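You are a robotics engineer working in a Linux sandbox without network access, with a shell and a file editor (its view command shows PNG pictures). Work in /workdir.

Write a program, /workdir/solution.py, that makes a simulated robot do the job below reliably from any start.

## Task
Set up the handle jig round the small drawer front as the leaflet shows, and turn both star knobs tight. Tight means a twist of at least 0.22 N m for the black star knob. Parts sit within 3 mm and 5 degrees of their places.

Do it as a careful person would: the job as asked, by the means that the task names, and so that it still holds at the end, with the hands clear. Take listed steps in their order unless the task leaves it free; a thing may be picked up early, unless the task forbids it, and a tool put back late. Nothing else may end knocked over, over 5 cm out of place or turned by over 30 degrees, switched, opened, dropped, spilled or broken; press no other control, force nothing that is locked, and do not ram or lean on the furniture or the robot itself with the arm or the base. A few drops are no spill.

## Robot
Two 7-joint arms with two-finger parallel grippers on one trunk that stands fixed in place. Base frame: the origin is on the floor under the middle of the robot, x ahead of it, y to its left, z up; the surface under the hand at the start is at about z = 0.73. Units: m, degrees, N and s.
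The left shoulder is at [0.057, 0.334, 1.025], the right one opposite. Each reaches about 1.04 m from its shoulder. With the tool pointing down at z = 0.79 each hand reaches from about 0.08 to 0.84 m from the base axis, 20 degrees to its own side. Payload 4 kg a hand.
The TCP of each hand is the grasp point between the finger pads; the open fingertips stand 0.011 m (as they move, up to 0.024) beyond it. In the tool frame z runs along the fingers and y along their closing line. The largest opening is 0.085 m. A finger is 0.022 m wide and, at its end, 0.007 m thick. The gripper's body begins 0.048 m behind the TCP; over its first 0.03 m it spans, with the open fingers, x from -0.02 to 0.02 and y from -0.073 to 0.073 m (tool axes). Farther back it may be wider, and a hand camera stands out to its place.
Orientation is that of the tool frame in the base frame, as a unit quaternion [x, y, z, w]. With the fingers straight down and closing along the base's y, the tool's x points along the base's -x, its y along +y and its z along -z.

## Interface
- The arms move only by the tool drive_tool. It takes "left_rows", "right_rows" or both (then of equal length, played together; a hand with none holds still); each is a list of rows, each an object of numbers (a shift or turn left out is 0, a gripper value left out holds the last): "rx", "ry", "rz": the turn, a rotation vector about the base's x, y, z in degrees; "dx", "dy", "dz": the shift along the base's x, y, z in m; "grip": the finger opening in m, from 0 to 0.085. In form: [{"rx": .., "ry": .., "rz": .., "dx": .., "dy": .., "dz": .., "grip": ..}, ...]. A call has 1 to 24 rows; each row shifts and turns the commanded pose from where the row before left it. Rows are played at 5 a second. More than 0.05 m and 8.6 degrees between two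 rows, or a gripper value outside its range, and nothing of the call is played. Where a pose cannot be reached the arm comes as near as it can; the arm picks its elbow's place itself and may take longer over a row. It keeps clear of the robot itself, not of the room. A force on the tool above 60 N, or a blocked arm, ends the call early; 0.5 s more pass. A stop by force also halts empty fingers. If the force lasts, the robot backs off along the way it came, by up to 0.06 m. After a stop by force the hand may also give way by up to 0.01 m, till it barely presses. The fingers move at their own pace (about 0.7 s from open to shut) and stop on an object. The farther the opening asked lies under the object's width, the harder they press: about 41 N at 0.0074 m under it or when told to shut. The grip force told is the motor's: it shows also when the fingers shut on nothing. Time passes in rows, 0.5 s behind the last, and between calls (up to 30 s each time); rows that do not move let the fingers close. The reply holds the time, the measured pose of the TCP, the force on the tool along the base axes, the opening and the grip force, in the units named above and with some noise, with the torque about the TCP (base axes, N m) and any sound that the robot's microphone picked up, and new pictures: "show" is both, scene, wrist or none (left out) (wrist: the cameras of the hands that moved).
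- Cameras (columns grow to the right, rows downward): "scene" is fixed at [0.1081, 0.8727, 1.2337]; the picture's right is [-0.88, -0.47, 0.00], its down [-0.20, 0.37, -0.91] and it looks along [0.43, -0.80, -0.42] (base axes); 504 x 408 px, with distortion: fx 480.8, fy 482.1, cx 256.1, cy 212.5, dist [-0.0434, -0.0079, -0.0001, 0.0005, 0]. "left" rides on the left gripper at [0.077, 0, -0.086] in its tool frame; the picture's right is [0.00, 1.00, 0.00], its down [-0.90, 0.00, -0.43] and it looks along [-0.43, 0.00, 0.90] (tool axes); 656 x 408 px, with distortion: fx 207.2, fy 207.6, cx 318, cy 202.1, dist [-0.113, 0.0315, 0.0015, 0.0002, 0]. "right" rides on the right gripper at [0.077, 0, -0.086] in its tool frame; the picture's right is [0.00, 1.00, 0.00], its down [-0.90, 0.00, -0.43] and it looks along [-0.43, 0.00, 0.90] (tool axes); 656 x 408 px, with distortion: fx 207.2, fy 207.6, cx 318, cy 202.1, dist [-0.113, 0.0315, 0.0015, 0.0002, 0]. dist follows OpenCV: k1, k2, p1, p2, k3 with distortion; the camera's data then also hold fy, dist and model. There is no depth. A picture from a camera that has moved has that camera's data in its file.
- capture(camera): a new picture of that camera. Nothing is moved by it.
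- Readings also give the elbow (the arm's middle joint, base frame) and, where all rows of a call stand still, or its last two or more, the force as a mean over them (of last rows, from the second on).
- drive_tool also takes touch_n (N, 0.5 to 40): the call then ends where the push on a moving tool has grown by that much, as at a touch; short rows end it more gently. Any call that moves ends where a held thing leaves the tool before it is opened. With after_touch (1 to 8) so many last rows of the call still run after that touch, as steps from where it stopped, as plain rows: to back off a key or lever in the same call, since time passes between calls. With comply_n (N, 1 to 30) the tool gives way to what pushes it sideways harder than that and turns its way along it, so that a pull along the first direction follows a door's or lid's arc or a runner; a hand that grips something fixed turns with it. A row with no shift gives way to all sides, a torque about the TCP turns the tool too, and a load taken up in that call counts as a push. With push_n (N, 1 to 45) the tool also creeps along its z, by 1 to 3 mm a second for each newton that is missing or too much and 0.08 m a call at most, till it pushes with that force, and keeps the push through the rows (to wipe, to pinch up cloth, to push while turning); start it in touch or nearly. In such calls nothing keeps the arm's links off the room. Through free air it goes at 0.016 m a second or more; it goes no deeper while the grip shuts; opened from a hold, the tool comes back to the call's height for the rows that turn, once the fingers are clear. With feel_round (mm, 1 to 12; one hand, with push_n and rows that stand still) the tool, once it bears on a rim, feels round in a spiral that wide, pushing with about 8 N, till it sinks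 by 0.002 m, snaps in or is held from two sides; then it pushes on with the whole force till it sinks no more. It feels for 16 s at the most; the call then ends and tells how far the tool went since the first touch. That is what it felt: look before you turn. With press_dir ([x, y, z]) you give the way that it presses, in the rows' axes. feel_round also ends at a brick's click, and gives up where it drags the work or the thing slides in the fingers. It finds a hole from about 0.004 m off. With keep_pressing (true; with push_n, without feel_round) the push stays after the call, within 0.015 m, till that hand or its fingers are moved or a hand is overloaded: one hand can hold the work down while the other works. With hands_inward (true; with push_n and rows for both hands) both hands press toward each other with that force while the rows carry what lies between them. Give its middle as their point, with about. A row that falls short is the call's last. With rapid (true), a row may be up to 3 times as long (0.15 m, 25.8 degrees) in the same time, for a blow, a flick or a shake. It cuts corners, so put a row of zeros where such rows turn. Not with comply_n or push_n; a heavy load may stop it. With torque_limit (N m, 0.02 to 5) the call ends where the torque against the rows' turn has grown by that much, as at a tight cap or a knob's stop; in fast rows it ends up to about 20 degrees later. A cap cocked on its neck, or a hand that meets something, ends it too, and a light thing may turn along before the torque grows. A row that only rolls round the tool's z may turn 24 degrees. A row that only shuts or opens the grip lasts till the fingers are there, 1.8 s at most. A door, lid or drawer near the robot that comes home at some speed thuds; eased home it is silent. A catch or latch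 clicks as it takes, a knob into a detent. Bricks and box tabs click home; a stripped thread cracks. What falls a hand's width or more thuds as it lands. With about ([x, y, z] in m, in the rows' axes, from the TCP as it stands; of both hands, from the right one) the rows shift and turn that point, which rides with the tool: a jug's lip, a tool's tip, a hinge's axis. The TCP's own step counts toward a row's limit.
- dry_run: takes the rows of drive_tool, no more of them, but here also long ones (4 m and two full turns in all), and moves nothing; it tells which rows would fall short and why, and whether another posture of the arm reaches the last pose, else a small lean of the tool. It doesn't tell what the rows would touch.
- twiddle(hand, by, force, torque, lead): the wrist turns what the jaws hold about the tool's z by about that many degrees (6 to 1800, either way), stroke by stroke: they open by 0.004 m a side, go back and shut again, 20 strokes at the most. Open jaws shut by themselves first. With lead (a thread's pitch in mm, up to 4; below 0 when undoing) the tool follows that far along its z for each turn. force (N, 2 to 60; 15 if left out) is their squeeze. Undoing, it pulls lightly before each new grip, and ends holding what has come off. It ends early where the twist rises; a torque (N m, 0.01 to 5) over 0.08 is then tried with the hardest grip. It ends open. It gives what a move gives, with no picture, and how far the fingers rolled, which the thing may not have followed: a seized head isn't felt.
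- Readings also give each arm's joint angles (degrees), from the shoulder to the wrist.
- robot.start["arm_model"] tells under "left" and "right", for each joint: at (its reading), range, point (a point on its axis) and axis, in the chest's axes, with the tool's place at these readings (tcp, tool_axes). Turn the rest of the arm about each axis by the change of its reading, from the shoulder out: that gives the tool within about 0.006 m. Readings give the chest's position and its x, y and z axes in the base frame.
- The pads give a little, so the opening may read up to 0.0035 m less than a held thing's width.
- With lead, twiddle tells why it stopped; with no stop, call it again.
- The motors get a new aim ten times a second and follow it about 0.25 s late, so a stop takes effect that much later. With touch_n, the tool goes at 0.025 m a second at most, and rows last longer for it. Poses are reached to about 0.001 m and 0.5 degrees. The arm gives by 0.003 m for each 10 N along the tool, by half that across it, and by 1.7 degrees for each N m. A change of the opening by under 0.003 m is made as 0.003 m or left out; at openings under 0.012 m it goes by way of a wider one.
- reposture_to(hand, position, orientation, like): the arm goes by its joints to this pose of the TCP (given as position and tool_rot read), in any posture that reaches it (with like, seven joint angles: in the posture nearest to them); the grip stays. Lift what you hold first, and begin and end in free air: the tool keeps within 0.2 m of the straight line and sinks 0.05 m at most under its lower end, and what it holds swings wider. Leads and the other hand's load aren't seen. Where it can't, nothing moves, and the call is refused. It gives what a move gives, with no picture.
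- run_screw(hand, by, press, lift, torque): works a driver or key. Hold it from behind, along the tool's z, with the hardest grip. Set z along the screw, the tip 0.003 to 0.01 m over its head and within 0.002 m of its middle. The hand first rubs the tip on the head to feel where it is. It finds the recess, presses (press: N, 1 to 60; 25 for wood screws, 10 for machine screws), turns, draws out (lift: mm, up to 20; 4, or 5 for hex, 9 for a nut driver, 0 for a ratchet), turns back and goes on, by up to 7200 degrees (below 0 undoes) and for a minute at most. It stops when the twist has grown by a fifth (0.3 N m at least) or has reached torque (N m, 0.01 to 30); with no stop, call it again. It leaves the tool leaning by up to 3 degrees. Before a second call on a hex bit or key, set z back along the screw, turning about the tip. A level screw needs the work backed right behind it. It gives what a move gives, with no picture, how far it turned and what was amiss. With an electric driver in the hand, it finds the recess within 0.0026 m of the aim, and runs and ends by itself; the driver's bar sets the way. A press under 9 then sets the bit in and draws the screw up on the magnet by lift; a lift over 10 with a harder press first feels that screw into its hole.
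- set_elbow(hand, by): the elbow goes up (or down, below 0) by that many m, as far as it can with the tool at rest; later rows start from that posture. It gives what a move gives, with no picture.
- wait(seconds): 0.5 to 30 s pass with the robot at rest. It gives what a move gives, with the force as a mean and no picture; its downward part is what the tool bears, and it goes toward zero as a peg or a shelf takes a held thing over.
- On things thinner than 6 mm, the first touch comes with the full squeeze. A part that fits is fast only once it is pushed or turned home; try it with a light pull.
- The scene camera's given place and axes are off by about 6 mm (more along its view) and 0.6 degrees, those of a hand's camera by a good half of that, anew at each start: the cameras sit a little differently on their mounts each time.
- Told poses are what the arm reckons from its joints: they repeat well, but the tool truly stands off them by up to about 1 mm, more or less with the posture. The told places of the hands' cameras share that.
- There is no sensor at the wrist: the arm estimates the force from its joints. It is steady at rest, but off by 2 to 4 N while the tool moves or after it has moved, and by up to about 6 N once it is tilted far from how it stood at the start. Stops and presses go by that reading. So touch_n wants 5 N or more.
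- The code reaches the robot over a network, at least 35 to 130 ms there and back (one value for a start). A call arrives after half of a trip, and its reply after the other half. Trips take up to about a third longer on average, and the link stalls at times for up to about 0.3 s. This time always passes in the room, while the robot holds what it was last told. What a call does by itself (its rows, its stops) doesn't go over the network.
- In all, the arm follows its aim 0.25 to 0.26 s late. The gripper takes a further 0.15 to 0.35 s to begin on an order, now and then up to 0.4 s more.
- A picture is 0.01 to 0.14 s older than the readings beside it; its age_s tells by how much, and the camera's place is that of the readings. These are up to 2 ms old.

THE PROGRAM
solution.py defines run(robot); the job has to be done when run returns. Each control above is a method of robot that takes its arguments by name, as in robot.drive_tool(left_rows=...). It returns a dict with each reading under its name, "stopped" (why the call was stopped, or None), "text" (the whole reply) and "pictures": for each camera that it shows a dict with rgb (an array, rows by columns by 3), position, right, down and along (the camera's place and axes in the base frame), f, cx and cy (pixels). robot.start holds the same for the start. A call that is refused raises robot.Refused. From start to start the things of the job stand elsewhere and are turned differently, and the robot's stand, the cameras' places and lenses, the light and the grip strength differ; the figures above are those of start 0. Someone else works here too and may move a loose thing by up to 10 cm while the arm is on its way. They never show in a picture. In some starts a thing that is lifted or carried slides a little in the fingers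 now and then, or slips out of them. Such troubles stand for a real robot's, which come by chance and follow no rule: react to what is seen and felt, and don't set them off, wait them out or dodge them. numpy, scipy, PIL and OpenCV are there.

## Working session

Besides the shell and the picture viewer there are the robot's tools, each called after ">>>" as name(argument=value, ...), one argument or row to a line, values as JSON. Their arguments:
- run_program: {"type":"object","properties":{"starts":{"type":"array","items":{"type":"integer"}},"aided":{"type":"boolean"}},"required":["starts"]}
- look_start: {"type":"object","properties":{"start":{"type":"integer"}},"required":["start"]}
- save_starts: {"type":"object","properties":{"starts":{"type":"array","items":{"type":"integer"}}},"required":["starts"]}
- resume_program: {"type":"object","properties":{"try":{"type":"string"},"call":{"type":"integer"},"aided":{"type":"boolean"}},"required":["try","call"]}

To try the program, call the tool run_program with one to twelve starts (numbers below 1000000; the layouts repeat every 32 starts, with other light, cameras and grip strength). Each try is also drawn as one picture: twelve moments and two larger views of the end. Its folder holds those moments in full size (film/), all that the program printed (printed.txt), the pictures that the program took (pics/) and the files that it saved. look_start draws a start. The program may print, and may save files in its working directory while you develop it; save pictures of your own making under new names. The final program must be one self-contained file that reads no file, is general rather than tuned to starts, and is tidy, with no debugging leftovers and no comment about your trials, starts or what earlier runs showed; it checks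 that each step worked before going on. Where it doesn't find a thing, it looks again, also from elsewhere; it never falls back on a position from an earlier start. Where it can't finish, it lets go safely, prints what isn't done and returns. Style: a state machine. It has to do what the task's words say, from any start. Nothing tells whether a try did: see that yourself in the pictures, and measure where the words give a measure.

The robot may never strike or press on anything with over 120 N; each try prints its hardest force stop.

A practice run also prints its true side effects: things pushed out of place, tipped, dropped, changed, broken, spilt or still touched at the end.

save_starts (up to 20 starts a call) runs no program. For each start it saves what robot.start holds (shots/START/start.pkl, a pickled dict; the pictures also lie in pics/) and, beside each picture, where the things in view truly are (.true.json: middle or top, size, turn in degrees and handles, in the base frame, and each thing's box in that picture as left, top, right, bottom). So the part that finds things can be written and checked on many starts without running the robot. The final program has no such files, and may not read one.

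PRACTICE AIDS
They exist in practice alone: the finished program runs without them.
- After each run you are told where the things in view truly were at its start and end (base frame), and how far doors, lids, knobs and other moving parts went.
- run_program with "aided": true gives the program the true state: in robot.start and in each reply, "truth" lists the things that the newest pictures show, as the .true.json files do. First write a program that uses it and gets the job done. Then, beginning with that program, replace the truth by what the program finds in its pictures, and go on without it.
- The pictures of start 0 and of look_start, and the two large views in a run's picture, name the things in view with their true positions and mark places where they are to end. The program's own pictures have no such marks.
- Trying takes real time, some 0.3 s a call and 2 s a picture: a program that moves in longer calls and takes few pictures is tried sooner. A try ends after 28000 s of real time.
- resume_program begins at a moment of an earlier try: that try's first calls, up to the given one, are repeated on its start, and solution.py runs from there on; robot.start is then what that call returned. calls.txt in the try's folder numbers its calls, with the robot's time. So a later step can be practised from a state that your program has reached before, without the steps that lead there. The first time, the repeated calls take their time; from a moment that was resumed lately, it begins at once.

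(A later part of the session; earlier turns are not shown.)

```bash
cd /workdir && cat src/45_bench.py src/50_hand.py
```

```text
# ---------------------------------------------------------------------------------------------- what is known of the bench

class Bench:
    """The base with what sits in it, the fixtures, the loose parts and the height of everything else."""

    def __init__(self, base):
        self.base, self.slots = base, leaflet()
        self.fixtures, self.pegs, self.loose = [], [], []
        self.ground = np.full(MAP_SHAPE, TABLE_Z, np.float32)

    def jig(self):
        studs = [Body(STUD, self.base.T @ pose([0, y * MM, 0.0335])) for y in STUDS]
        return [self.base] + studs + [Body(slot.kind, self.base.T @ slot.seen) for slot in self.slots if slot.seen is not None]

    def bodies(self, without=None):
        return [body for body in self.jig() + self.fixtures + self.pegs + self.loose if body is not without]

    def open_slots(self):
        """The empty places of the leaflet's next step."""
        empty = [slot for slot in self.slots if slot.seen is None]
        return [slot for slot in empty if slot.step == empty[0].step]

    def missing(self, kind):
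        wanted = sum(slot.kind is kind and slot.seen is None for slot in self.slots) + (kind in (RACK, STAND))
        return wanted - sum(body.kind is kind for body in self.loose + self.fixtures)

    def admit(self, candidates, least_score):
        """Takes the best candidates for loose parts, whatever their kinds."""
        for body in sorted(candidates, key=lambda body: -body.score):
            least = max(least_score, 0.5) if body.kind.material == 'beech' else least_score
            self.loose += best_of([body], self.missing(body.kind), self.bodies(), least)

    def survey(self, views):
        """Finds the fixtures and every part that is not yet in the jig: first those that lie plainly, then the rest."""
        self.loose, candidates = [], []
        for kinds in ([RACK], [BAR, FRONT, FENCE], [STAND], [KNOB, SPACER, DOG, WASHER, SILVER_BUSH, BLACK_BUSH]):
            kinds = [kind for kind in kinds if self.missing(kind)]
            self.ground = ground_map(views, self.bodies()) if kinds else self.ground
            for kind in kinds:
                search = Search(kind, views, self.bodies(), self.ground)
                if kind.depth:
                    found = search.resting(self.missing(kind))
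                    self.admit(found, SURE)
                    candidates += found
                else:
                    self.fixtures += self.under_fence(kind) or best_of(search.resting(1), 1, [self.base] + self.loose, LIKELY)
        self.ground = ground_map(views, self.bodies())
        for kind in {slot.kind for slot in self.slots if self.missing(slot.kind)}:
            candidates += Search(kind, views, self.bodies(), self.ground).tumbled(self.missing(kind))
        self.admit(candidates, LIKELY)
        for body in self.loose:
            if body.score < 0.72:
                leaning = identify_tumbled(body.kind, body.T, in_sight(views, body.position, self.ground), self.bodies(without=body))
                if leaning.score > body.score + 0.04:
                    body.T, body.score = leaning.T, leaning.score
        self.ground = ground_map(views, self.bodies())

    def under_fence(self, kind):
        """The stand, if the fence sits in it and hides it."""
        return [Body(STAND, shifted(body.T, -0.011 * UP), 1) for body in self.loose
                if kind is STAND and body.kind is FENCE and body.upright and 0.002 < FENCE.bottom(body.T) - TABLE_Z < 0.007]

    def on_jig(self, body):
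        return np.any(footprint(body.kind, body.T) & self.plate()) and body.position[2] > TABLE_Z + 0.02

    def plate(self):
        return footprint(BASE, self.base.T)

    def refit(self, body, views, also=()):
        """Fits a body's place and heading anew."""
        slack = [3, 3, 0.2, 0.05, 0.05, 1 if body.kind.long else 8]
        body.T = fit(body.kind, body.T, views, slack, self.bodies(without=body) + list(also))

    def refresh(self, view, part):
        """Measures a part and its neighbours in a close picture. False if one of them is no longer there."""
        eye = view.camera[:3, 3]
        for body in [self.base] + self.fixtures + self.loose:
            others = self.bodies(without=body)
            if body not in self.loose:
                if np.linalg.norm(body.position - part.position) < body.kind.radius + 0.04:
                    self.refit(body, [view])
            elif body is part or (np.linalg.norm(body.position - part.position) < body.kind.radius + 0.12
                                  and view.sees(apply(body.T, body.kind.corners)).mean() > 0.7
                                  and not hidden(eye, body.position[None], others)[0]):
                self.refit(body, [view])
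                body.score = likeness(body.kind, body.T, [view], others)
                if body.score < (0.33 if body is part else 0.15):
                    return False
        return True

    def locate(self, slot, view, held):
        """Where a slot is, as measured in one picture."""
        self.refit(self.base, [view], [held])
        place = self.base.T @ shifted(slot.local, slot.aim)
        if slot.step == 7:
            bar = next(body for body in self.jig() if body.kind is BAR)
            others = [body for body in self.jig() if body.kind is not BAR] + [held]
            bar = fit(BAR, bar.T, [view], [0.7, 0.7, 0.2, 0.05, 0.05, 0.2], others, reaches=(3, 2, 2))
            place[:2, 3] = apply(bar, slot.local[:3, 3] * [1, 1, 0])[:2]
        return place

    def measure(self, kind, local, views):
        """The pose of a part that should sit at a place of the jig, both in the base's frame, and how well it shows."""
        others = [body for body in self.bodies() if np.linalg.norm(body.position - apply(self.base.T, local[:3, 3])) > 0.007
                  or body.kind is not kind]
        guesses = [self.base.T @ local @ pose(rotation=euler(turn)) for turn in (range(0, 72, 12) if kind is KNOB else [0])]
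        poses = [fit(kind, T, views, [2, 2, 1.5, 1, 1, 5], others, reaches=(5, 3, 2, 2)) for T in guesses]
        return max(((inverse(self.base.T) @ T, likeness(kind, T, views, others)) for T in poses), key=lambda pair: pair[1])

    def confirm(self, slot, views, least_score):
        """Whether the pictures show a part sitting in a slot as it should; if so, it is noted there."""
        seen, score = self.measure(slot.kind, slot.local, views)
        if score > least_score and slot.fits(seen):
            slot.seen = seen
        return slot.seen is not None

    def take(self, body):
        """Forgets a part that has been picked up; whatever it lay on stays."""
        self.loose.remove(body)
        covered = footprint(body.kind, body.T) > self.plate()
        underside = apply(body.T, body.kind.corners)[:, 2].max() - body.kind.size[2]
        if body.kind is WASHER and abs(underside - TABLE_Z - WASHER.perch) < 0.002 and not self.on_jig(body):
            self.pegs.append(Body(PEG, body.T))
        elif underside > TABLE_Z + 0.007:
            self.ground[covered] = np.maximum(self.ground[covered], underside)

    def relief(self, without=None):
        height = cv2.resize(self.ground, None, fx=2, fy=2, interpolation=cv2.INTER_NEAREST)
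        shapes = [apply(body.T, prism.corners) for body in self.bodies(without) for prism in body.kind.prisms]
        drawn = np.zeros_like(height)
        for corners in sorted(shapes, key=lambda corners: corners[:, 2].max()):
            fill_hull(drawn, ((corners[:, :2] - MAP_ORIGIN) / MM + 0.5)[:, ::-1], corners[:, 2].max())
        return Relief(np.maximum(height, drawn))


class Relief:
    """The height of everything on the table, mm by mm, and the same spread sideways by 3, 6 and 12 mm."""

    def __init__(self, height):
        self.maps = [height]
        for cells in (3, 3, 6):
            self.maps.append(grown(self.maps[-1], cells))

    def intrusion(self, poses, points):
        """How deep points that ride with each pose sink into each of the maps at most: [pose, map]."""
        world = carried(poses, points)
        x, y = (np.clip((world[..., n] - MAP_ORIGIN[n]) / MM + 1, 0, self.maps[0].shape[n] - 1).astype(int) for n in (0, 1))
        return np.stack([(height[x, y] - world[..., 2]).max(axis=1) for height in self.maps], axis=1)

    def free_spots(self, radius, count):
        """The roomiest places on the table that both hands reach well."""
        room = cv2.distanceTransform((self.maps[0] < TABLE_Z + 0.002).astype(np.uint8), cv2.DIST_L2, 5) * MM
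        x, y = (MAP_ORIGIN[n] + MM * index for n, index in enumerate(np.indices(room.shape, sparse=True)))
        merit = np.minimum(room, radius + 0.07) - 0.1 * np.hypot(x - 0.42, y)
        merit[(room < radius + 0.015) | (x < 0.31 + radius) | (x > 0.55) | (np.abs(y) > 0.25)] = -1
        spots = []
        while len(spots) < count and merit.max() > -1:
            spots.append(MAP_ORIGIN + MM * np.array(np.unravel_index(merit.argmax(), merit.shape)))
            merit[np.hypot(x - spots[-1][0], y - spots[-1][1]) < 0.05] = -1
        return spots


# ---------------------------------------------------------------------------------------------- arms

UPPER_ARM, FOREARM, WRIST_TO_TCP = 0.421, 0.314, 0.3095
ELBOW_REACH = {'left': 0.6, 'right': 0.46}
OPEN = 0.085
TWIST, THREAD_PITCH = 0.35, 1.25


def wrist_of(T):
    return T[..., :3, 3] - WRIST_TO_TCP * T[..., :3, 2]


class Hand:
    """One arm: its readings and the moves that it makes.

    aim: the pose that the tool has been told to hold; balked: tool poses at which it has failed;
    mount: the correction to its camera's pose; offset: what brings its readings into line with the other arm's.
    """

    def __init__(self, robot, name):
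        self.robot, self.name = robot, name
        self.side = 1 if name == 'left' else -1
        self.shoulder = np.array([0.06, 0.33 * self.side, 1.025])
        self.home = tool_pose([0.38, 0.36 * self.side, 1.02], 90 * self.side)
        self.mount, self.offset, self.calibrated, self.table_colour = np.eye(4), np.zeros(3), False, None
        self.reply, self.balked = robot.start, []
        self.aim = self.tool

    def reading(self, name):
        return np.array(self.reply[f'{self.name}_{name}'], float)

    @property
    def tool(self):
        return pose(self.reading('position') + self.offset, Rotation.from_quat(self.reading('tool_rot')).as_matrix())

    @property
    def gap(self):
        return float(self.reading('finger_gap'))

    def forearm(self, T):
        """The way that the forearm points at tool poses, with the elbow as high as it goes."""
        span = wrist_of(T) - self.shoulder
        length, line = np.linalg.norm(span, axis=-1, keepdims=True), unit(span)
        cosine = np.clip((length ** 2 + FOREARM ** 2 - UPPER_ARM ** 2) / (2 * length * FOREARM), -1, 1)
        return line * cosine - unit(UP - line * line[..., 2:]) * np.sqrt(1 - cosine ** 2)

    def roll(self, T):
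        """How far the wrist is rolled from its stop (0..360) at tool poses."""
        hinge = np.cross(self.forearm(T), T[..., :3, 2])
        return self.side * np.degrees(np.arctan2(-np.sum(hinge * T[..., :3, 0], -1), np.sum(hinge * T[..., :3, 1], -1))) % 360

    def elbow_room(self, T):
        """How much farther out to the side the raised elbow may go at tool poses."""
        return ELBOW_REACH[self.name] - self.side * (wrist_of(T) - FOREARM * self.forearm(T))[..., 1]

    def ease(self, T):
        """Above zero where the arm reaches a tool pose, clear of the other at its home; one or more if in comfort."""
        length = np.linalg.norm(wrist_of(T) - self.shoulder, axis=-1)
        bend, roll = angle_between(self.forearm(T), T[..., :3, 2]), self.roll(T)
        apart = np.minimum(*(np.linalg.norm(point[..., :2] - self.home[:2, 3] * [1, -1], axis=-1)
                             for point in (T[..., :3, 3], wrist_of(T))))
        return np.min([(0.729 - length) / 0.03, (length - 0.27) / 0.03, (bend - 16) / 15, (112 - bend) / 10,
                       (roll - 18) / 20, (342 - roll) / 20, (apart - 0.22) / 0.05, (self.elbow_room(T) - 0.04) / 0.03], axis=0)

    def line(self, start, end, step):
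        """Tool poses from one pose to another, turning the way round that keeps the wrist off its stop."""
        first, last = tool_angles(start), tool_angles(end)
        short = (last[2] - first[2] + 180) % 360 - 180
        ways = []
        for turn in (short, short - 360 * np.sign(short)):
            change = np.r_[(last - first)[:2], turn]
            count = int(max(1, np.ceil(np.linalg.norm(end[:3, 3] - start[:3, 3]) / step),
                            np.ceil((np.linalg.norm(change[:2]) + abs(turn)) / 7.0)))
            share = np.arange(count + 1)[:, None] / count
            lean, yaw = (Rotation.from_rotvec((first + share * change) * part, degrees=True) for part in (1 - UP, UP))
            way = np.tile(np.eye(4), (count + 1, 1, 1))
            way[:, :3, 3] = start[:3, 3] + share * (end[:3, 3] - start[:3, 3])
            way[:, :3, :3] = (lean * yaw).as_matrix() @ FINGERS_DOWN
            if np.abs(np.diff(self.roll(way))).max() < 180:
                return list(way[1:])
            ways.append(way)
        return list(ways[0][1:])

    def lines(self, stops, step):
        return [T for start, end in zip(stops, stops[1:]) if not np.allclose(start, end, atol=1e-5)
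                for T in self.line(start, end, step)]

    def call(self, control, **arguments):
        self.reply = getattr(self.robot, control)(hand=self.name, **arguments)
        self.aim = self.tool

    def drive(self, way, grip=None, **options):
        """Plays tool poses as the rows of one call. False if it was stopped or fell short."""
        rows = []
        for last, T in zip([self.aim, *way], way):
            turn = Rotation.from_matrix(T[:3, :3] @ last[:3, :3].T).as_rotvec(degrees=True)
            row = dict(zip(('dx', 'dy', 'dz', 'rx', 'ry', 'rz'), np.r_[T[:3, 3] - last[:3, 3], turn].tolist()))
            rows.append(row if grip is None else dict(row, grip=float(grip)))
        self.reply = self.robot.drive_tool(**{f'{self.name}_rows': rows}, **options)
        tool, end = self.tool, way[-1]
        arrived = not self.reply['stopped'] and np.linalg.norm((tool - end)[:3, 3]) < 0.006 and turn_between(tool, end) < 3
        # The tool trembles round its aim, so one reading says little about where the aim truly is.
        self.aim = between(end, tool, 0.2) if arrived and 'push_n' not in options else tool
        return arrived

    def move(self, *stops, step=0.04, **options):
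        """Goes through poses along straight lines, minding the elbow on the way. False if it did not get there."""
        way = self.lines([self.aim, *stops], step) or [self.aim]
        while way:
            leaning = np.cumsum([angle_between(a[:3, 2], b[:3, 2]) + 0.2 * turn_between(a, b) for a, b in zip([self.aim, *way], way)])
            safe = max(self.elbow_swing(), 0) + 0.005 * leaning < self.elbow_room(np.array(way))
            count = int(np.clip(np.sum(np.cumprod(safe | (leaning < 3))), 2, 24))
            stretch, way = way[:count], way[count:]
            if not self.drive(stretch, **options):
                return False
            if leaning[len(stretch) - 1] > 3 and self.elbow_swing() > np.clip(self.elbow_room(self.tool) - 0.075, 0.02, 0.08):
                self.call('set_elbow', by=0.2)
        return True

    def elbow_swing(self):
        """How far the elbow has swung out to the side from its highest place, toward where it could meet the room."""
        return self.side * self.reading('elbow')[1] + self.elbow_room(self.tool) - ELBOW_REACH[self.name]

    def rise(self, height, step=0.015, **options):
        return self.move(shifted(self.aim, height * UP), step=step, **options)

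    def set_fingers(self, gap):
        self.drive([self.aim] * 2, grip=gap)

    def screw(self):
        """Turns a knob clockwise for a while. True once it resists with the twist that counts as tight."""
        self.call('twiddle', by=900, force=15, torque=TWIST, lead=THREAD_PITCH)
        return 'rose to the torque' in self.reply['text']

    def look(self):
        self.drive([self.aim], show='wrist')
        return View(self.reply['pictures'][self.name], self, shifted(self.tool, -self.offset), self.gap)

    def reposture(self, T):
        """Goes to a pose by the joints, with the elbow up and the wrist unflipped."""
        self.call('reposture_to', position=T[:3, 3].tolist(), orientation=Rotation.from_matrix(T[:3, :3]).as_quat().tolist(),
                  like=[0, 25, 0, 95, 0, 60, 90])
```

```bash
cd /workdir && cat src/60_plan.py
```

```text
# ---------------------------------------------------------------------------------------------- planning grasps and ways

LOOK_HEIGHT = 0.045
STAND_OFF = pose([0, 0, -0.07])
FIRST_TURN = [pose(rotation=euler(-angle)) for angle in range(0, 101, 20)]


@cache
def hand_points(*gaps):
    """Points over the hand's skin, in the tool frame, with the fingers at each of these openings."""
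    points = []
    for gap in gaps:
        sections = finger_sections(gap)
        for half, inner, outer, z in np.vstack([np.linspace(*pair, 3, endpoint=False) for pair in zip(sections, sections[1:])]):
            across = (inner, (inner + outer) / 2, outer) if z > sections[1, 3] else (outer - 0.007, outer)
            points += product(np.linspace(-half, half, 5), across + tuple(-y for y in across), [z])
    points += [(*rim, z) for z in (-0.07, -0.1, -0.14) for rim in circle(0.043, corners=20)]
    points += [(*rim, z) for z in (-0.17, -0.24, -0.32) for rim in circle(0.052, corners=16)]
    points += [(*rim, z) for z in (-0.072, -0.095, -0.12) for rim in circle(0.024, 0.085, corners=10)]
    points += product((0.05, 0.085), (-0.045, 0, 0.045), (-0.14, -0.18))
    return np.array(points)


def distance_from_hand(poses, points, gap):
    """How near to a hand points come that ride with each of these poses in its tool frame."""
    x, y, z = np.moveaxis(carried(poses, points), -1, 0)
    sections = finger_sections(gap)
    half, inner, outer = (np.interp(-z, -sections[:, 3], sections[:, n]) for n in range(3))
    gripper = np.max([np.abs(x) - half, inner - np.abs(y), np.abs(y) - outer, z - sections[0, 3]], axis=0)
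    camera = np.maximum(np.hypot(x - 0.075, y) - 0.045, z + 0.07)
    return np.minimum(gripper, camera).min(axis=1)


class Grip:
    """Two opposite sides of a thing for the fingers to close on, with the tool poses (in its frame) that do so.

    holds: for each, the way the fingers point, where the middle of their tips is, and what it costs.
    """

    def __init__(self, across, width, holds):
        self.across, self.width = across, width
        self.poses = np.array([pose(tips - tip_reach(width) * along, np.c_[np.cross(closing, along), closing, along])
                               for closing in (across, -across) for along, tips, _ in holds])
        self.costs = np.tile([cost for _, _, cost in holds], 2)


@cache
def main_grip(kind):
    """The grip on a thing's top, by which it can be put into the jig."""
    offsets = (0, -15, 15, -30, 30) if kind.long else (0, -3.5, 3.5, -7, 7)
    holds = []
    for lean, offset, back in product(np.arange(-180, 180, 7.5), offsets, (0, 0.16, 0.32, 0.48)):
        if min(abs(lean), 180 - abs(lean)) <= (22.5 if kind is WASHER else 45 if kind.long else 90):
            along = spin(np.radians(lean) * kind.across) @ -UP
            tips = (kind.size[2] - kind.depth) / 2 * UP + (0.5 - back) * kind.depth * along
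            aside = np.cross(kind.across, -UP if kind.long else along)
            shallow = 2 * back + 7 * back ** 2 + 2 * ramp((1 - back) * kind.depth, 0.0042, 0.0025)
            holds.append((along, tips + offset * MM * aside, shallow + abs(offset) / max(offsets) * 0.8))
    return Grip(kind.across, kind.width, holds)


@cache
def spare_grip(kind):
    """A grip that leaves a thing's top free for the other hand: across a long thing's thickness, or on a shank."""
    if kind.long:
        (_, _, low), (side, _, high) = kind.prisms[0].corners.min(axis=0), kind.prisms[0].corners.max(axis=0)
        return Grip(UP, high - low, [(way * np.eye(3)[0], np.array([way * (0.012 - side), y, (low + high) / 2]), 0)
                                     for way, y in product((-1, 1), (-0.025, 0.025))])
    if len(kind.prisms) == 1:
        return main_grip(kind)
    _, radius, shoulder = kind.prisms[1].corners.max(axis=0)
    holds = []
    for way, slant in product((-1, 1), np.arange(0, 91, 15)):
        along, _, edge = (euler(90 - 90 * way) @ euler(0, -slant)).T
        corner = np.array([way * np.interp(slant, [0, 45, 90], [0.004, 0, -0.011]), 0, shoulder - 0.002])
        holds.append((along, corner - 0.011 * edge, 0))
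    return Grip(kind.across, 2 * radius, holds)


def lean_of(poses):
    return angle_between(poses[..., :3, 2], -UP)


@dataclass
class Hold:
    """One way to take a part: the tool's pose in the part's frame and in the room, and the fingers' openings."""
    hand: Hand
    body: Body
    grasp: np.ndarray
    pick: np.ndarray
    width: float
    opening: float
    cost: float
    rough: bool = False


@dataclass
class Plan:
    """One carry, to a slot, to the table, or to a meeting with the other hand, which then carries on."""
    hold: Hold
    goal: np.ndarray
    cost: float
    slot: Slot = None
    drop: float = 0.0
    then: 'Plan' = None
    misses: int = 0


def backed(tool, distance):
    """A tool pose drawn back from a part: as nearly straight up as the plane of the pads allows."""
    return shifted(tool, distance * unit(UP - tool[2, 1] * tool[:3, 1]))


def effort(ease):
    return np.where(ease > 0.05, 1.5 * ramp(ease, 0.8, 0) ** 2, np.inf)


def strain(hand, poses):
    """What it costs a hand to work at these poses and a little above them; inf where it cannot."""
    raised = poses.copy()
    raised[:, 2, 3] += 0.06
    lean = lean_of(poses)
    cost = effort(np.minimum(hand.ease(poses), hand.ease(raised))) + (lean / 30) ** 2
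    for balked in hand.balked:
        cost += 2 * ((np.linalg.norm(poses[:, :3, 3] - balked[:3, 3], axis=1) < 0.03)
                     & (np.abs(poses[:, :3, 1] @ balked[:3, 1]) > 0.9))
    return np.where((lean < 66) & (np.abs(poses[:, 2, 1]) < 0.5), cost, np.inf)


def crowding(intrusion):
    """What it costs to come so near to other things; inf where the hand would touch them."""
    return np.array([0, 0.25, 0.9, 3.0, np.inf])[np.sum(intrusion > -0.0008, axis=1)]


def wrist_turn(hand, poses, others):
    return 0.002 * np.abs(hand.roll(poses) - hand.roll(others))


def holds_on(hand, body, grip, relief):
    """The ways in which a hand can take a part where it lies, the cheapest first, and each grasp only once."""
    kind = body.kind
    twins = kind.twins(body.T)
    twins = twins[(np.abs(twins[:, 2, :3] @ grip.across) < 0.45) & ((twins[:, 2, 2] > -0.5) | (not kind.flips))]
    if kind.fold == 0 and abs(body.T[2, 2]) < 0.97:
        twins = twins[np.abs(twins[:, 2, 1]) < 0.05]
    # A long part swings into line between the pads, so the hand may roll a little to reach it.
    rolls = np.array([0, -4, 4, -8, 8] if kind.long else [0])
    tips = pose(tip_reach(grip.width) * UP)
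    rolled = np.array([tips @ pose(rotation=euler(roll=roll)) @ inverse(tips) for roll in rolls])
    twin, grasp, roll = np.indices((len(twins), len(grip.poses), len(rolls))).reshape(3, -1)
    picks = twins[twin] @ grip.poses[grasp] @ rolled[roll]
    costs = grip.costs[grasp] + 0.4 * np.abs(rolls[roll]) + strain(hand, picks) + wrist_turn(hand, picks, hand.tool)
    order, holds = np.argsort(costs)[:np.isfinite(costs).sum()], {}
    openings = grip.width + np.array([0.016, 0.010, 0.006])
    for batch in np.split(order, range(500, len(order), 500)) if len(order) else ():
        extra = np.array([crowding(relief.intrusion(picks[batch], hand_points(grip.width, opening))) + penalty
                          for opening, penalty in zip(openings, (0, 0.3, 1.0))])
        for n, opening, cost in zip(batch, openings[extra.argmin(axis=0)], costs[batch] + extra.min(axis=0)):
            if cost < (holds[grasp[n]].cost if grasp[n] in holds else np.inf):
                holds[grasp[n]] = Hold(hand, body, grip.poses[grasp[n]], picks[n], grip.width, opening, cost)
        if len(holds) > 150:
            break
    return sorted(holds.values(), key=lambda hold: hold.cost)


def rough_holds(hand, body, relief):
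    """Holds across a small part from any side, however it lies: good enough to fetch it out into the open."""
    holds = []
    for bearing in range(0, 180, 15):
        frame = pose(rotation=euler(bearing))
        corners = apply(inverse(frame) @ body.T, body.kind.corners)
        width, length, height = np.ptp(corners, axis=0) / MM
        box = Kind('box', None, [Prism(rectangle(width, length), -height / 2, height / 2)], fold=1, depth=min(height - 1, 14))
        box = Body(box, frame @ pose((corners.min(axis=0) + corners.max(axis=0)) / 2))
        holds += holds_on(hand, box, main_grip(box.kind), relief)[:1]
    return [replace(hold, body=body, grasp=inverse(body.T) @ hold.pick, rough=True) for hold in holds]


def plan_carry(holds, goals, relief):
    """The cheapest carry with one of these holds of one hand to one of the goals, which are (pose, slot); or None."""
    if not holds or not goals:
        return None
    hand, kind, width, best = holds[0].hand, holds[0].body.kind, holds[0].width, None
    hold, goal = np.indices((len(holds), len(goals))).reshape(2, -1)
    picks, grasps, costs = (np.array([getattr(each, name) for each in holds])[hold] for name in ('pick', 'grasp', 'cost'))
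    targets = np.array([T for T, _ in goals])[goal]
    places = targets @ grasps
    costs = costs + strain(hand, places) + wrist_turn(hand, places, picks) + 0.5 * np.linalg.norm((places - picks)[:, :2, 3], axis=1)
    if kind is KNOB and goals[0][1]:
        screwed = targets @ FIRST_TURN[-1] @ grasps
        costs += np.where(wrist_turn(hand, places, screwed) < 0.36, strain(hand, screwed), np.inf)
    for batch in np.split(np.argsort(costs), range(200, len(costs), 200)):
        if costs[batch[0]] >= cost_of(best):
            break
        intrusion = relief.intrusion(places[batch], hand_points(width, width + 0.007))
        drops = np.maximum(intrusion[:, 0] + 0.001, 0)
        totals = costs[batch] + 0.3 * crowding(intrusion - drops[:, None]) + 150 * drops
        totals[drops > (kind.drop if goals[0][1] else 0.003)] = np.inf
        if totals.min() < cost_of(best):
            n = totals.argmin()
            place, slot = goals[goal[batch[n]]]
            best = Plan(holds[hold[batch[n]]], place, totals[n], slot, drops[n])
    return best


def cost_of(plan):
    return plan.cost if plan else np.inf


@cache
def meeting_poses():
    """Tool poses in the air in front of the robot, turned every way that points down or level."""
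    turns = [euler(bearing, lean) @ euler(yaw) @ FINGERS_DOWN
             for bearing, lean, yaw in product(range(0, 360, 30), range(15, 106, 15), range(0, 360, 30))]
    return np.array([pose(place, turn) for place in product((0.42, 0.5), (0.0, 0.07, 0.14), (0.86,)) for turn in turns])


def plan_meeting(hold, taker, take, gap, relief):
    """Where a held part suits the other hand best, whose tool is to be at take in its frame: that pose and its cost."""
    giving = meeting_poses().copy()
    sides = [(hold.hand, np.eye(4), hold.width), (taker, inverse(hold.grasp) @ take, gap)]
    costs = sum(effort(np.minimum(hand.ease(giving @ tool), hand.ease(giving @ tool @ STAND_OFF)) - 0.3)
                + (lean_of(giving @ tool) / 90) ** 2 + 20 * np.maximum(0.13 - hand.elbow_room(giving @ tool @ STAND_OFF), 0)
                for hand, tool, _ in sides)
    order = np.argsort(costs)[:40]
    giving, costs = giving[order], costs[order]
    rise = np.max([relief.intrusion(giving @ tool @ back, hand_points(opening))[:, 3] + 0.02
                   for _, tool, opening in sides for back in (np.eye(4), STAND_OFF)], axis=0).clip(0)
    costs = np.where(rise < 0.1, costs + 10 * rise, np.inf)
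    for n in np.argsort(costs)[:np.isfinite(costs).sum()]:
        meeting = shifted(giving[n], rise[n] * UP)
        ways = [(hand, np.array(hand.line(hand.home, meeting @ tool @ STAND_OFF, 0.03))) for hand, tool, _ in sides]
        if all(hand.ease(way).min() > 0.15 and relief.intrusion(way, hand_points(gap)).max() < -0.008 for hand, way in ways):
            return meeting @ inverse(hold.grasp), costs[n]
    return np.eye(4), np.inf


def plan_handover(holds, taker, goals, relief):
    """The cheapest way to turn a part over by passing it to the other hand, which takes it to a goal; or None."""
    best = None
    for hold in holds[:6]:
        grip = main_grip(hold.body.kind)
        straight, gap = np.flatnonzero(lean_of(grip.poses) < 1), grip.width + 0.014
        twins = hold.body.kind.twins(np.eye(4))[::1 if hold.body.kind.fold else 6]
        twin, grasp = (index.ravel() for index in np.meshgrid(np.arange(len(twins)), straight))
        takes = twins[twin] @ grip.poses[grasp]
        beside = inverse(hold.grasp) @ takes
        room = np.minimum(distance_from_hand(beside, hand_points(grip.width, gap), hold.width),
                          distance_from_hand(np.linalg.inv(beside), hand_points(hold.width), gap))
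        costs = np.where(room > 0.004, grip.costs[grasp] + ramp(room, 0.007, 0.004), np.inf)
        for n in np.argsort(costs)[:min(np.isfinite(costs).sum(), 6)]:
            meeting, cost = plan_meeting(hold, taker, takes[n], gap, relief)
            taking = Hold(taker, hold.body, grip.poses[grasp[n]], meeting @ takes[n], grip.width, gap, hold.cost + costs[n] + cost)
            then = plan_carry([taking], goals, relief)
            if cost_of(then) < cost_of(best):
                best = Plan(hold, meeting, then.cost, then=then)
    return best


def slot_goals(bench, kind):
    return [(T, slot) for slot in bench.open_slots() if slot.kind is kind
            for T in kind.twins(bench.base.T @ slot.local) if T[2, 2] > 0]


def nearest_rest(body):
    """The way of lying still that is nearest to how a part is turned now."""
    tilt = 0 if body.upright else angle_between(body.T[:3, 2], UP)
    return euler(0, min(body.kind.rests, key=lambda rest: abs(rest - tilt)))


def table_goals(kind, attitude, relief):
    """Free places on the table for a part in that attitude, at any heading."""
    turned = [pose(rotation=euler(heading) @ attitude) for heading in range(0, 360, 20)]
    return [(shifted(T, np.r_[spot, TABLE_Z - kind.bottom(T)]), None) for spot in relief.free_spots(kind.radius, 5) for T in turned]


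def detours(hand, first, last):
    """Stops between two poses: none, or back from the far side of the table, or over a place where the wrist turns freely."""
    hub = np.array([0.44, 0.2 * hand.side, max(first[2, 3], last[2, 3])])
    slants = (0, 0.5, -0.5, 1.2, -1.2) if max(first[0, 3], last[0, 3]) > 0.7 else ()
    backs = [[first, last]] + [[shifted(T, min(0.68 - T[0, 3], 0) * np.array([1, slant, 0])) for T in (first, last)] for slant in slants]
    hubs = [pose(hub, first[:3, :3]), tool_pose(hub, 180), pose(hub, last[:3, :3])]
    return [[leave, *middle, enter] for middle in ([], hubs[::2], hubs) for leave, enter in backs]


def plan_route(hand, end, relief, points):
    """Tool poses that lead to a pose: up, across as low as is safe, and down. None if no way is clear."""
    start = hand.aim
    ends = [[shifted(T, max(height - T[2, 3], 0) * UP) for T in (start, end)] for height in np.r_[0, np.arange(0.78, 1.0, 0.01)]]
    ends = [pair for pair, below in zip(ends, [None] + ends) if below is None or not np.allclose(pair, below)]
    for stops in chain(*zip(*([[first, *middle, last] for middle in detours(hand, first, last)] for first, last in ends))):
        way = np.array(stops[:1] + hand.lines(stops, 0.012))
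        ease = hand.ease(way)
        if ease.min() > min(0.02, ease[0] - 0.01):
            intrusion = relief.intrusion(way, points)
            at_an_end = np.minimum(*(np.linalg.norm((way - T)[:, :2, 3], axis=1) for T in (start, end))) < 0.02
            if np.where(at_an_end & (intrusion[:, 2] > 0.1), intrusion[:, 0], intrusion[:, 2]).max() < -0.006:
                return [*stops, end]
    return None
```

```bash
cd /workdir && cat src/70_job.py
```

```text
# ---------------------------------------------------------------------------------------------- the job

TOUCH = 7.0
MOST_SETBACKS = 30
JUST_TAKEN, CARRIED, HANDED_OVER = (2, 0.8), (0.6, 2.5), (3, 2)


def survey_poses(hand, round_number):
    """Places from which a hand looks over its half of the table, a little different each time."""
    across, along, turn = [(0, 0, 0), (-0.04, 0.06, 25), (0.01, -0.06, -20)][round_number % 3]
    places = [(0.38, 0.36, 1.02, 90, 0), (0.50, 0.12, 1.10, 110, 0), (0.58, 0.33, 1.10, 180, 0), (0.40, 0.40, 0.92, 90, 0),
              (0.40, 0.25, 0.92, 90, 0), (0.40, 0.10, 0.92, 90, 0), (0.66, 0.10, 0.92, 90, 0), (0.67, 0.25, 0.92, 90, 0),
              (0.72, 0.40, 0.92, 70, 0), (0.75, 0.39, 0.92, 180, 25), (0.68, 0.34, 0.92, 180, 0), (0.50, 0.25, 0.92, 180, 0),
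              (0.33, 0.25, 0.92, 180, 0)]
    poses = [tool_pose([x + across, min(y + along, 0.40) * hand.side, z], (yaw + turn) * hand.side, pitch)
             for x, y, z, yaw, pitch in places]
    return [T for T in poses if hand.ease(T) > 0.1]


def circling_poses(hand, base):
    """Places from which a hand looks at the base from all round."""
    poses = []
    for yaw, pitch in ((290, 0), (240, 25), (200, 0), (150, 10), (100, 0), (80, 25), (80, -22), (40, 0)):
        T = tool_pose([0, 0, 0], yaw * hand.side, pitch)
        target = apply(base.T, [-0.02, 0.05 * hand.side, 0.012])
        place = target - T[:3, :3] @ [0.044, 0, 0.132]
        place[2] = max(place[2], 0.87)
        homeward = unit((hand.shoulder - target) * [1, 1, 0])
        poses += islice((pose(place + back * homeward, T[:3, :3]) for back in np.arange(0, 0.12, 0.01)
                         if hand.ease(pose(place + back * homeward, T[:3, :3])) > 0.3), 1)
    return poses


class Job:
    """The state machine: each state does one thing, checks it, and returns the next state.

    plan is the carry under way; held is the pose of its part in the tool frame while the fingers have it,
    and slack how far that may be off.
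    """

    def __init__(self, robot):
        self.robot, self.hands = robot, [Hand(robot, 'left'), Hand(robot, 'right')]
        self.bench = self.plan = self.held = self.slack = None
        self.surveys = self.setbacks = 0
        self.tight = []

    def run(self):
        state = self.wake
        while state:
            state = self.step(state)

    def step(self, state):
        try:
            return state()
        except self.robot.Refused as refusal:
            if state == self.finish:
                return self.report
            return self.setback(f'A move was refused: {refusal}', self.survey if self.held is None else self.recover, 3)

    def setback(self, reason, state, weight=1):
        """Notes that something did not work, and goes on with that state unless too much has gone wrong."""
        print(reason)
        self.setbacks += weight
        return state if self.setbacks <= MOST_SETBACKS else self.finish

    @property
    def hand(self):
        return self.plan.hold.hand

    @property
    def kind(self):
        return self.plan.hold.body.kind

    def other(self, hand):
        return self.hands[hand is self.hands[0]]

    # ------------------------------------------------------------------ getting about

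    def travel(self, hand, end, grip=None):
        """Takes a hand, with what it holds, to a pose by a clear way. False if it did not get there."""
        if grip and grip < hand.gap - 0.002:
            hand.set_fingers(grip)
        points = hand_points(round(hand.gap, 3))
        loaded = self.held is not None and hand is self.hand
        if loaded:
            points = np.vstack([points, apply(self.held, self.kind.points)])
        stops = plan_route(hand, end, self.bench.relief(), points)
        if stops is None or not hand.move(*stops, step=0.03 if loaded else 0.04):
            return False
        if grip and grip > hand.gap + 0.002:
            hand.set_fingers(grip)
        return True

    def park(self, hand):
        if np.linalg.norm((hand.tool - hand.home)[:3, 3]) > 0.03 and not (self.bench and self.travel(hand, hand.home, OPEN)):
            hand.rise(max(0.93 - hand.tool[2, 3], 0))
            hand.move(hand.home, grip=OPEN)
        if abs(hand.reading('joint angles')[2]) > 20 and hand.tool[2, 3] > 0.92:
            hand.reposture(hand.home)

    def look_from(self, hand, poses):
        for each in self.hands:
            self.park(each)
        views = [hand.look() for T in poses if hand.move(T)]
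        hand.move(hand.home)
        return views

    # ------------------------------------------------------------------ looking over the table

    def wake(self):
        for hand in self.hands:
            hand.reposture(hand.home)
        return self.survey

    def survey(self):
        views = [view for hand in self.hands for view in self.look_from(hand, survey_poses(hand, self.surveys))]
        self.surveys += 1
        if self.bench is None:
            for hand in self.hands:
                hand.table_colour = np.nanmedian([table_colour(view.rgb) for view in views if view.hand is hand], axis=0)
            base = find_base(views)
            if base is None:
                return self.setback('The base is not to be seen.', self.survey, 8)
            self.bench = Bench(base)
        for hand in self.hands:
            views += self.look_from(hand, circling_poses(hand, self.bench.base))
            if not hand.calibrated:
                seen = calibrate(hand, self.bench.base.T, [view for view in views if view.hand is hand])
                if self.other(hand).calibrated:
                    hand.offset = self.bench.base.position - seen[:3, 3]
                    hand.aim = hand.tool
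                self.bench.base.T = shifted(seen, hand.offset)
        self.bench.refit(self.bench.base, best_views(views, self.bench.base.position, 12))
        self.bench.loose = []
        for slot in self.bench.open_slots():
            self.bench.confirm(slot, best_views(views, apply(self.bench.base.T, slot.local[:3, 3]), 6), 0.4)
        self.bench.survey(views)
        return self.choose

    # ------------------------------------------------------------------ fetching a part

    def plans_for(self, body, hand, purpose):
        """Ways to bring a part into the jig directly or through the other hand, or to shift it to where there is room."""
        kind, relief = body.kind, self.bench.relief(without=body)
        if purpose == 'fit' and body.upright:
            yield plan_carry(holds_on(hand, body, main_grip(kind), relief), slot_goals(self.bench, kind), relief)
        for grip in {main_grip(kind), spare_grip(kind)} if purpose == 'turn' and not body.upright else ():
            yield plan_handover(holds_on(hand, body, grip, relief), self.other(hand), slot_goals(self.bench, kind), relief)
        if purpose == 'shift':
            yield plan_carry(holds_on(hand, body, main_grip(kind), relief), table_goals(kind, nearest_rest(body), self.bench.relief()), relief)
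        if purpose == 'fetch out' and not kind.long:
            yield plan_carry(rough_holds(hand, body, relief), table_goals(kind, body.T[:3, :3], self.bench.relief()), relief)

    def best_plan(self, parts, hands, purposes=('fit', 'turn', 'shift', 'fetch out')):
        for purpose in purposes:
            plans = [plan for body in parts for hand in hands for plan in self.plans_for(body, hand, purpose) if plan]
            if plans:
                return min(plans, key=cost_of)
        return None

    def choose(self):
        slots = self.bench.open_slots()
        if not slots:
            return self.tighten
        parts = (list(filter(self.bench.on_jig, self.bench.loose))
                 or [body for body in self.bench.loose if any(slot.kind is body.kind for slot in slots)])
        if not parts:
            return self.setback(f'No {slots[0].kind.name} is to be seen.', self.survey, 5)
        in_the_way = [body for body in self.bench.loose if body not in parts
                      and any(np.linalg.norm(body.position - part.position) < body.kind.radius + 0.05 for part in parts)]
        self.plan = self.best_plan(parts, self.hands) or self.best_plan(in_the_way, self.hands, ('shift', 'fetch out'))
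        if self.plan is None:
            return self.setback(f'No hand can take the {parts[0].kind.name}.', self.survey, 5)
        return self.approach

    def balk(self, reason):
        """Gives up a try at taking a part, so that the next try goes about it in another way."""
        self.hand.balked.append(self.plan.hold.pick)
        return self.setback(reason, self.survey)

    def approach(self):
        """Goes above the part, looks at it and its neighbours, and plans anew from what is seen there."""
        hand, body = self.hand, self.plan.hold.body
        self.park(self.other(hand))
        for _ in range(3):
            above = backed(self.plan.hold.pick, LOOK_HEIGHT)
            if not self.travel(hand, above, self.plan.hold.opening):
                return self.balk(f'The way to the {body.kind.name} is not clear.')
            if not self.bench.refresh(hand.look(), body):
                return self.setback(f'Things round the {body.kind.name} are not where they were.', self.survey)
            self.plan = self.best_plan([body], [hand])
            if self.plan is None:
                return self.setback(f'The {body.kind.name} cannot be taken as planned.', self.choose)
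            pick = self.plan.hold.pick
            if np.linalg.norm((pick - above)[:2, 3]) < 0.02 and turn_between(pick, above) < 35:
                break
        return self.grasp

    def close_on(self, hold):
        """Shuts a hand's fingers. False if they do not then stand as far apart as the part is wide."""
        hold.hand.set_fingers(0)
        if hold.rough:
            hold.width = float(np.clip(hold.hand.gap, 0.012, hold.width))
        return -0.004 < hold.hand.gap - hold.width < 0.003

    def grasp(self):
        hold, hand, name = self.plan.hold, self.hand, self.kind.name
        above = backed(hold.pick, LOOK_HEIGHT)
        if not self.travel(hand, above, hold.opening):
            return self.balk(f'The way to the {name} is not clear.')
        hand.move(hold.pick, step=0.004, touch_n=TOUCH)
        if hand.tool[2, 3] - hold.pick[2, 3] > 0.0025:
            hand.move(above)
            return self.balk(f'The fingers met something above the {name}.')
        clearance = -self.bench.relief(without=hold.body).intrusion(hold.pick[None], hand_points(hold.width))[0, 0]
        if self.kind is WASHER and clearance < 0.004:
            # So flat a part is only caught by fingertips that stand on what it lies on.
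            hand.set_fingers(hold.width + 0.007)
            hand.rise(-0.006, step=0.0007, touch_n=TOUCH)
        if not self.close_on(hold):
            hand.set_fingers(hold.opening)
            hand.move(above)
            return self.balk(f'The fingers did not close on the {name}.')
        self.bench.take(hold.body)
        self.held, self.slack = inverse(hold.grasp), JUST_TAKEN
        self.held[::2, 3] = (inverse(hand.tool) @ hold.pick @ self.held)[::2, 3]
        if not hand.rise(0.03, step=0.005, touch_n=20) or not self.see_held(hand.look()):
            return self.recover
        return self.carry

    def holding(self):
        return self.hand.gap > self.plan.hold.width - 0.007

    def see_held(self, view):
        """Measures how the part sits in the fingers. False if it is not seen there."""
        if self.plan.hold.rough:
            return self.holding()
        T, score = fit_held(self.kind, view.tool @ self.held, view, self.slack)
        if score < (0.2 if self.plan.then else 0.3) or not self.holding():
            return False
        self.held, self.slack = inverse(view.tool) @ T, CARRIED
        return True

    def recover(self):
        """After a slip, or with a part that sits badly in the fingers: frees the hand and looks over the table."""
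        self.hand.call('wait', seconds=1.5)
        self.free_hand()
        return self.setback(f'The {self.kind.name} was not held as it should be.', self.survey)

    def free_hand(self):
        """Puts whatever the fingers still hold down on a free part of the table."""
        hand, hold = self.hand, self.plan.hold
        if hand.gap > 0.006:
            tool = pose(hand.tool[:3, 3], min(hold.pick, self.plan.goal @ hold.grasp, key=lean_of)[:3, :3])
            part = tool @ self.held
            for spot in self.bench.relief().free_spots(self.kind.radius, 5):
                if self.travel(hand, shifted(tool, np.r_[spot - part[:2, 3], TABLE_Z + 0.03 - self.kind.bottom(part)])):
                    break
            hand.rise(TABLE_Z - hand.tool[2, 3], step=0.004, touch_n=TOUCH)
        hand.set_fingers(hold.width + 0.012)
        self.held = None
        hand.rise(LOOK_HEIGHT)

    # ------------------------------------------------------------------ putting it in its place

    def seat(self):
        """The tool's pose that puts the held part at its goal."""
        return self.plan.goal @ inverse(self.held)

    def carry(self):
        height = 0 if self.plan.then else 0.01 + (self.plan.slot.travel if self.plan.slot else 0)
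        if not self.travel(self.hand, shifted(self.seat(), height * UP)):
            self.hand.balked.append(self.seat())
            return self.recover
        return self.hand_over if self.plan.then else self.align if self.plan.slot else self.set_down

    def hand_over(self):
        """The other hand takes the part by its top."""
        giver, given, hold = self.hand, self.plan.hold, self.plan.then.hold
        taker = hold.hand
        if not self.holding():
            return self.recover
        pick = giver.tool @ self.held @ inverse(self.plan.goal) @ hold.pick
        if self.travel(taker, pick @ STAND_OFF, hold.opening):
            if taker.move(pick, step=0.004, touch_n=TOUCH) and self.holding() and self.close_on(hold):
                giver.set_fingers(given.width + 0.012)
                giver.move(giver.aim @ STAND_OFF, step=0.015)
                self.plan, self.held, self.slack = self.plan.then, inverse(hold.grasp), HANDED_OVER
                self.park(giver)
                return self.carry
            taker.set_fingers(hold.opening)
            taker.move(pick @ STAND_OFF)
        self.park(taker)
        return self.recover

    def set_down(self):
        """Stands the part on the table, to be taken again in another way."""
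        hand, kind = self.hand, self.kind
        if not self.see_held(hand.look()):
            return self.recover
        hand.move(shifted(self.seat(), -0.004 * UP), step=0.0015, touch_n=TOUCH)
        if not self.holding():
            return self.recover
        body = identify(kind, self.plan.goal, self.let_go(), self.bench.bodies())
        if body.score < 0.4:
            return self.setback(f'The {kind.name} did not stay where it was set down.', self.survey)
        self.bench.loose.append(body)
        return self.setback(f'The {kind.name} has been moved to where there is more room.', self.choose)

    def let_go(self):
        """Opens the fingers, lifts the hand, and returns pictures of the place."""
        self.hand.set_fingers(self.plan.hold.width + 0.007)
        self.held = None
        return self.look_back(self.hand)

    def look_back(self, hand):
        """Lifts a hand from its work and takes two pictures of it, from different places."""
        hand.rise(LOOK_HEIGHT)
        views = [hand.look()]
        aside = hand.tool[:3, 1] * [1, 1, 0]
        ways = [shifted(hand.tool, way * aside + 0.025 * UP) for way in (-0.05, 0.05)]
        if self.travel(hand, max(ways, key=hand.ease)):
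            views.append(hand.look())
        return views

    def align(self):
        """Measures the part and its place in one picture, and brings the one above the other."""
        hand, slot = self.hand, self.plan.slot
        for _ in range(3):
            view = hand.look()
            if not self.see_held(view):
                return self.recover
            place = self.bench.locate(slot, view, Body(slot.kind, view.tool @ self.held))
            self.plan.goal = min(slot.kind.twins(place, like=self.plan.goal), key=lambda T: turn_between(T, self.plan.goal))
            hover = shifted(self.seat(), (slot.travel + 0.008) * UP)
            if np.linalg.norm((hover - view.tool)[:2, 3]) < 0.003 and turn_between(hover, view.tool) < 2:
                break
            hand.move(hover)
        return self.insert

    def insert(self):
        hand, slot, seat = self.hand, self.plan.slot, self.seat()

        def left_to_go():
            return hand.tool[2, 3] - seat[2, 3]

        hand.move(shifted(seat, (slot.travel + 0.006) * UP), step=0.005)
        hand.move(shifted(seat, -0.004 * UP), step=0.002, touch_n=TOUCH)
        slack = self.plan.drop + 0.004
        if left_to_go() > slack and self.holding():
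            hand.drive([hand.aim] * 2, push_n=12, feel_round=5, press_dir=[0, 0, -1])
        if not self.holding():
            return self.recover
        if left_to_go() < slack and (slot.kind is not KNOB or self.thread_takes()):
            return self.release
        hand.rise(slot.travel + 0.01 - left_to_go(), step=0.01)
        self.plan.misses += 1
        return self.setback(f'The {slot.kind.name} did not go in.', self.align if self.plan.misses < 3 else self.recover)

    def thread_takes(self):
        """Gives a knob a first turn, bearing lightly on it, and tries with a light pull whether its thread has taken."""
        hand = self.hand
        knob = pose(shifted(hand.tool @ self.held, -0.0025 * UP)[:3, 3], self.plan.goal[:3, :3])
        hand.move(*(knob @ turn @ inverse(self.held) for turn in FIRST_TURN))
        start = hand.tool
        hand.rise(0.011, step=0.001, touch_n=16)
        caught = hand.tool[2, 3] - start[2, 3] < 0.003
        if caught:
            hand.move(start)
        return caught

    def release(self):
        slot, knob = self.plan.slot, self.hand.tool @ self.held
        views = self.let_go()
        self.bench.refit(self.bench.base, views)
        if slot.kind is KNOB:
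            slot.seen = pose(slot.local[:3, 3], self.bench.base.T[:3, :3].T @ knob[:3, :3])
        elif not self.bench.confirm(slot, views, 0.3):
            return self.setback(f'The {slot.kind.name} is not seen to sit in its place.', self.survey)
        return self.choose

    # ------------------------------------------------------------------ the knobs, and the end

    def tighten(self):
        """Turns the next knob down till the twist is reached, and looks whether it has come down on its washer."""
        slack = [slot for slot in self.bench.slots if slot.kind is KNOB and slot not in self.tight]
        if not slack:
            return self.finish
        slot = slack[0]
        grip = apply(self.bench.base.T, slot.seen[:3, 3]) + (KNOB.size[2] / 2 - KNOB.depth + tip_reach(KNOB.width)) * UP
        hand = max(self.hands, key=lambda hand: hand.ease(tool_pose(grip, 180)))
        self.park(self.other(hand))
        if not self.travel(hand, tool_pose(grip + LOOK_HEIGHT * UP, 180), KNOB.width + 0.016):
            return self.setback('The way to a knob is not clear.', self.tighten, 3)
        self.bench.refit(self.bench.base, [hand.look()])
        grip[:2] = apply(self.bench.base.T, slot.local[:3, 3])[:2]
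        hand.move(tool_pose(grip + 0.03 * UP, 180))
        hand.move(tool_pose(grip, 180), step=0.004, touch_n=TOUCH)
        twisted = any(hand.screw() for _ in range(6))
        hand.set_fingers(KNOB.width + 0.016)
        seen, score = self.bench.measure(slot.kind, shifted(slot.local, -KNOB_RUN / 2 * UP), self.look_back(hand))
        if not twisted or (score > 0.3 and seen[2, 3] > slot.local[2, 3] - KNOB_RUN + 0.003):
            return self.setback('A knob did not come down tight.', self.tighten, 8)
        self.tight.append(slot)
        return self.tighten

    def finish(self):
        if self.held is not None:
            self.free_hand()
        for hand in self.hands:
            self.park(hand)
        return self.report

    def report(self):
        slots = self.bench.slots if self.bench else leaflet()
        undone = [f'the {slot.kind.name} of step {slot.step} is not in place' for slot in slots if slot.seen is None]
        undone += ['a star knob is not tight' for slot in slots if slot.kind is KNOB and slot not in self.tight]
        print('Not done: ' + '; '.join(undone) + '.' if undone else 'The jig is set up and both knobs are tight.')


def run(robot):
    Job(robot).run()
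```

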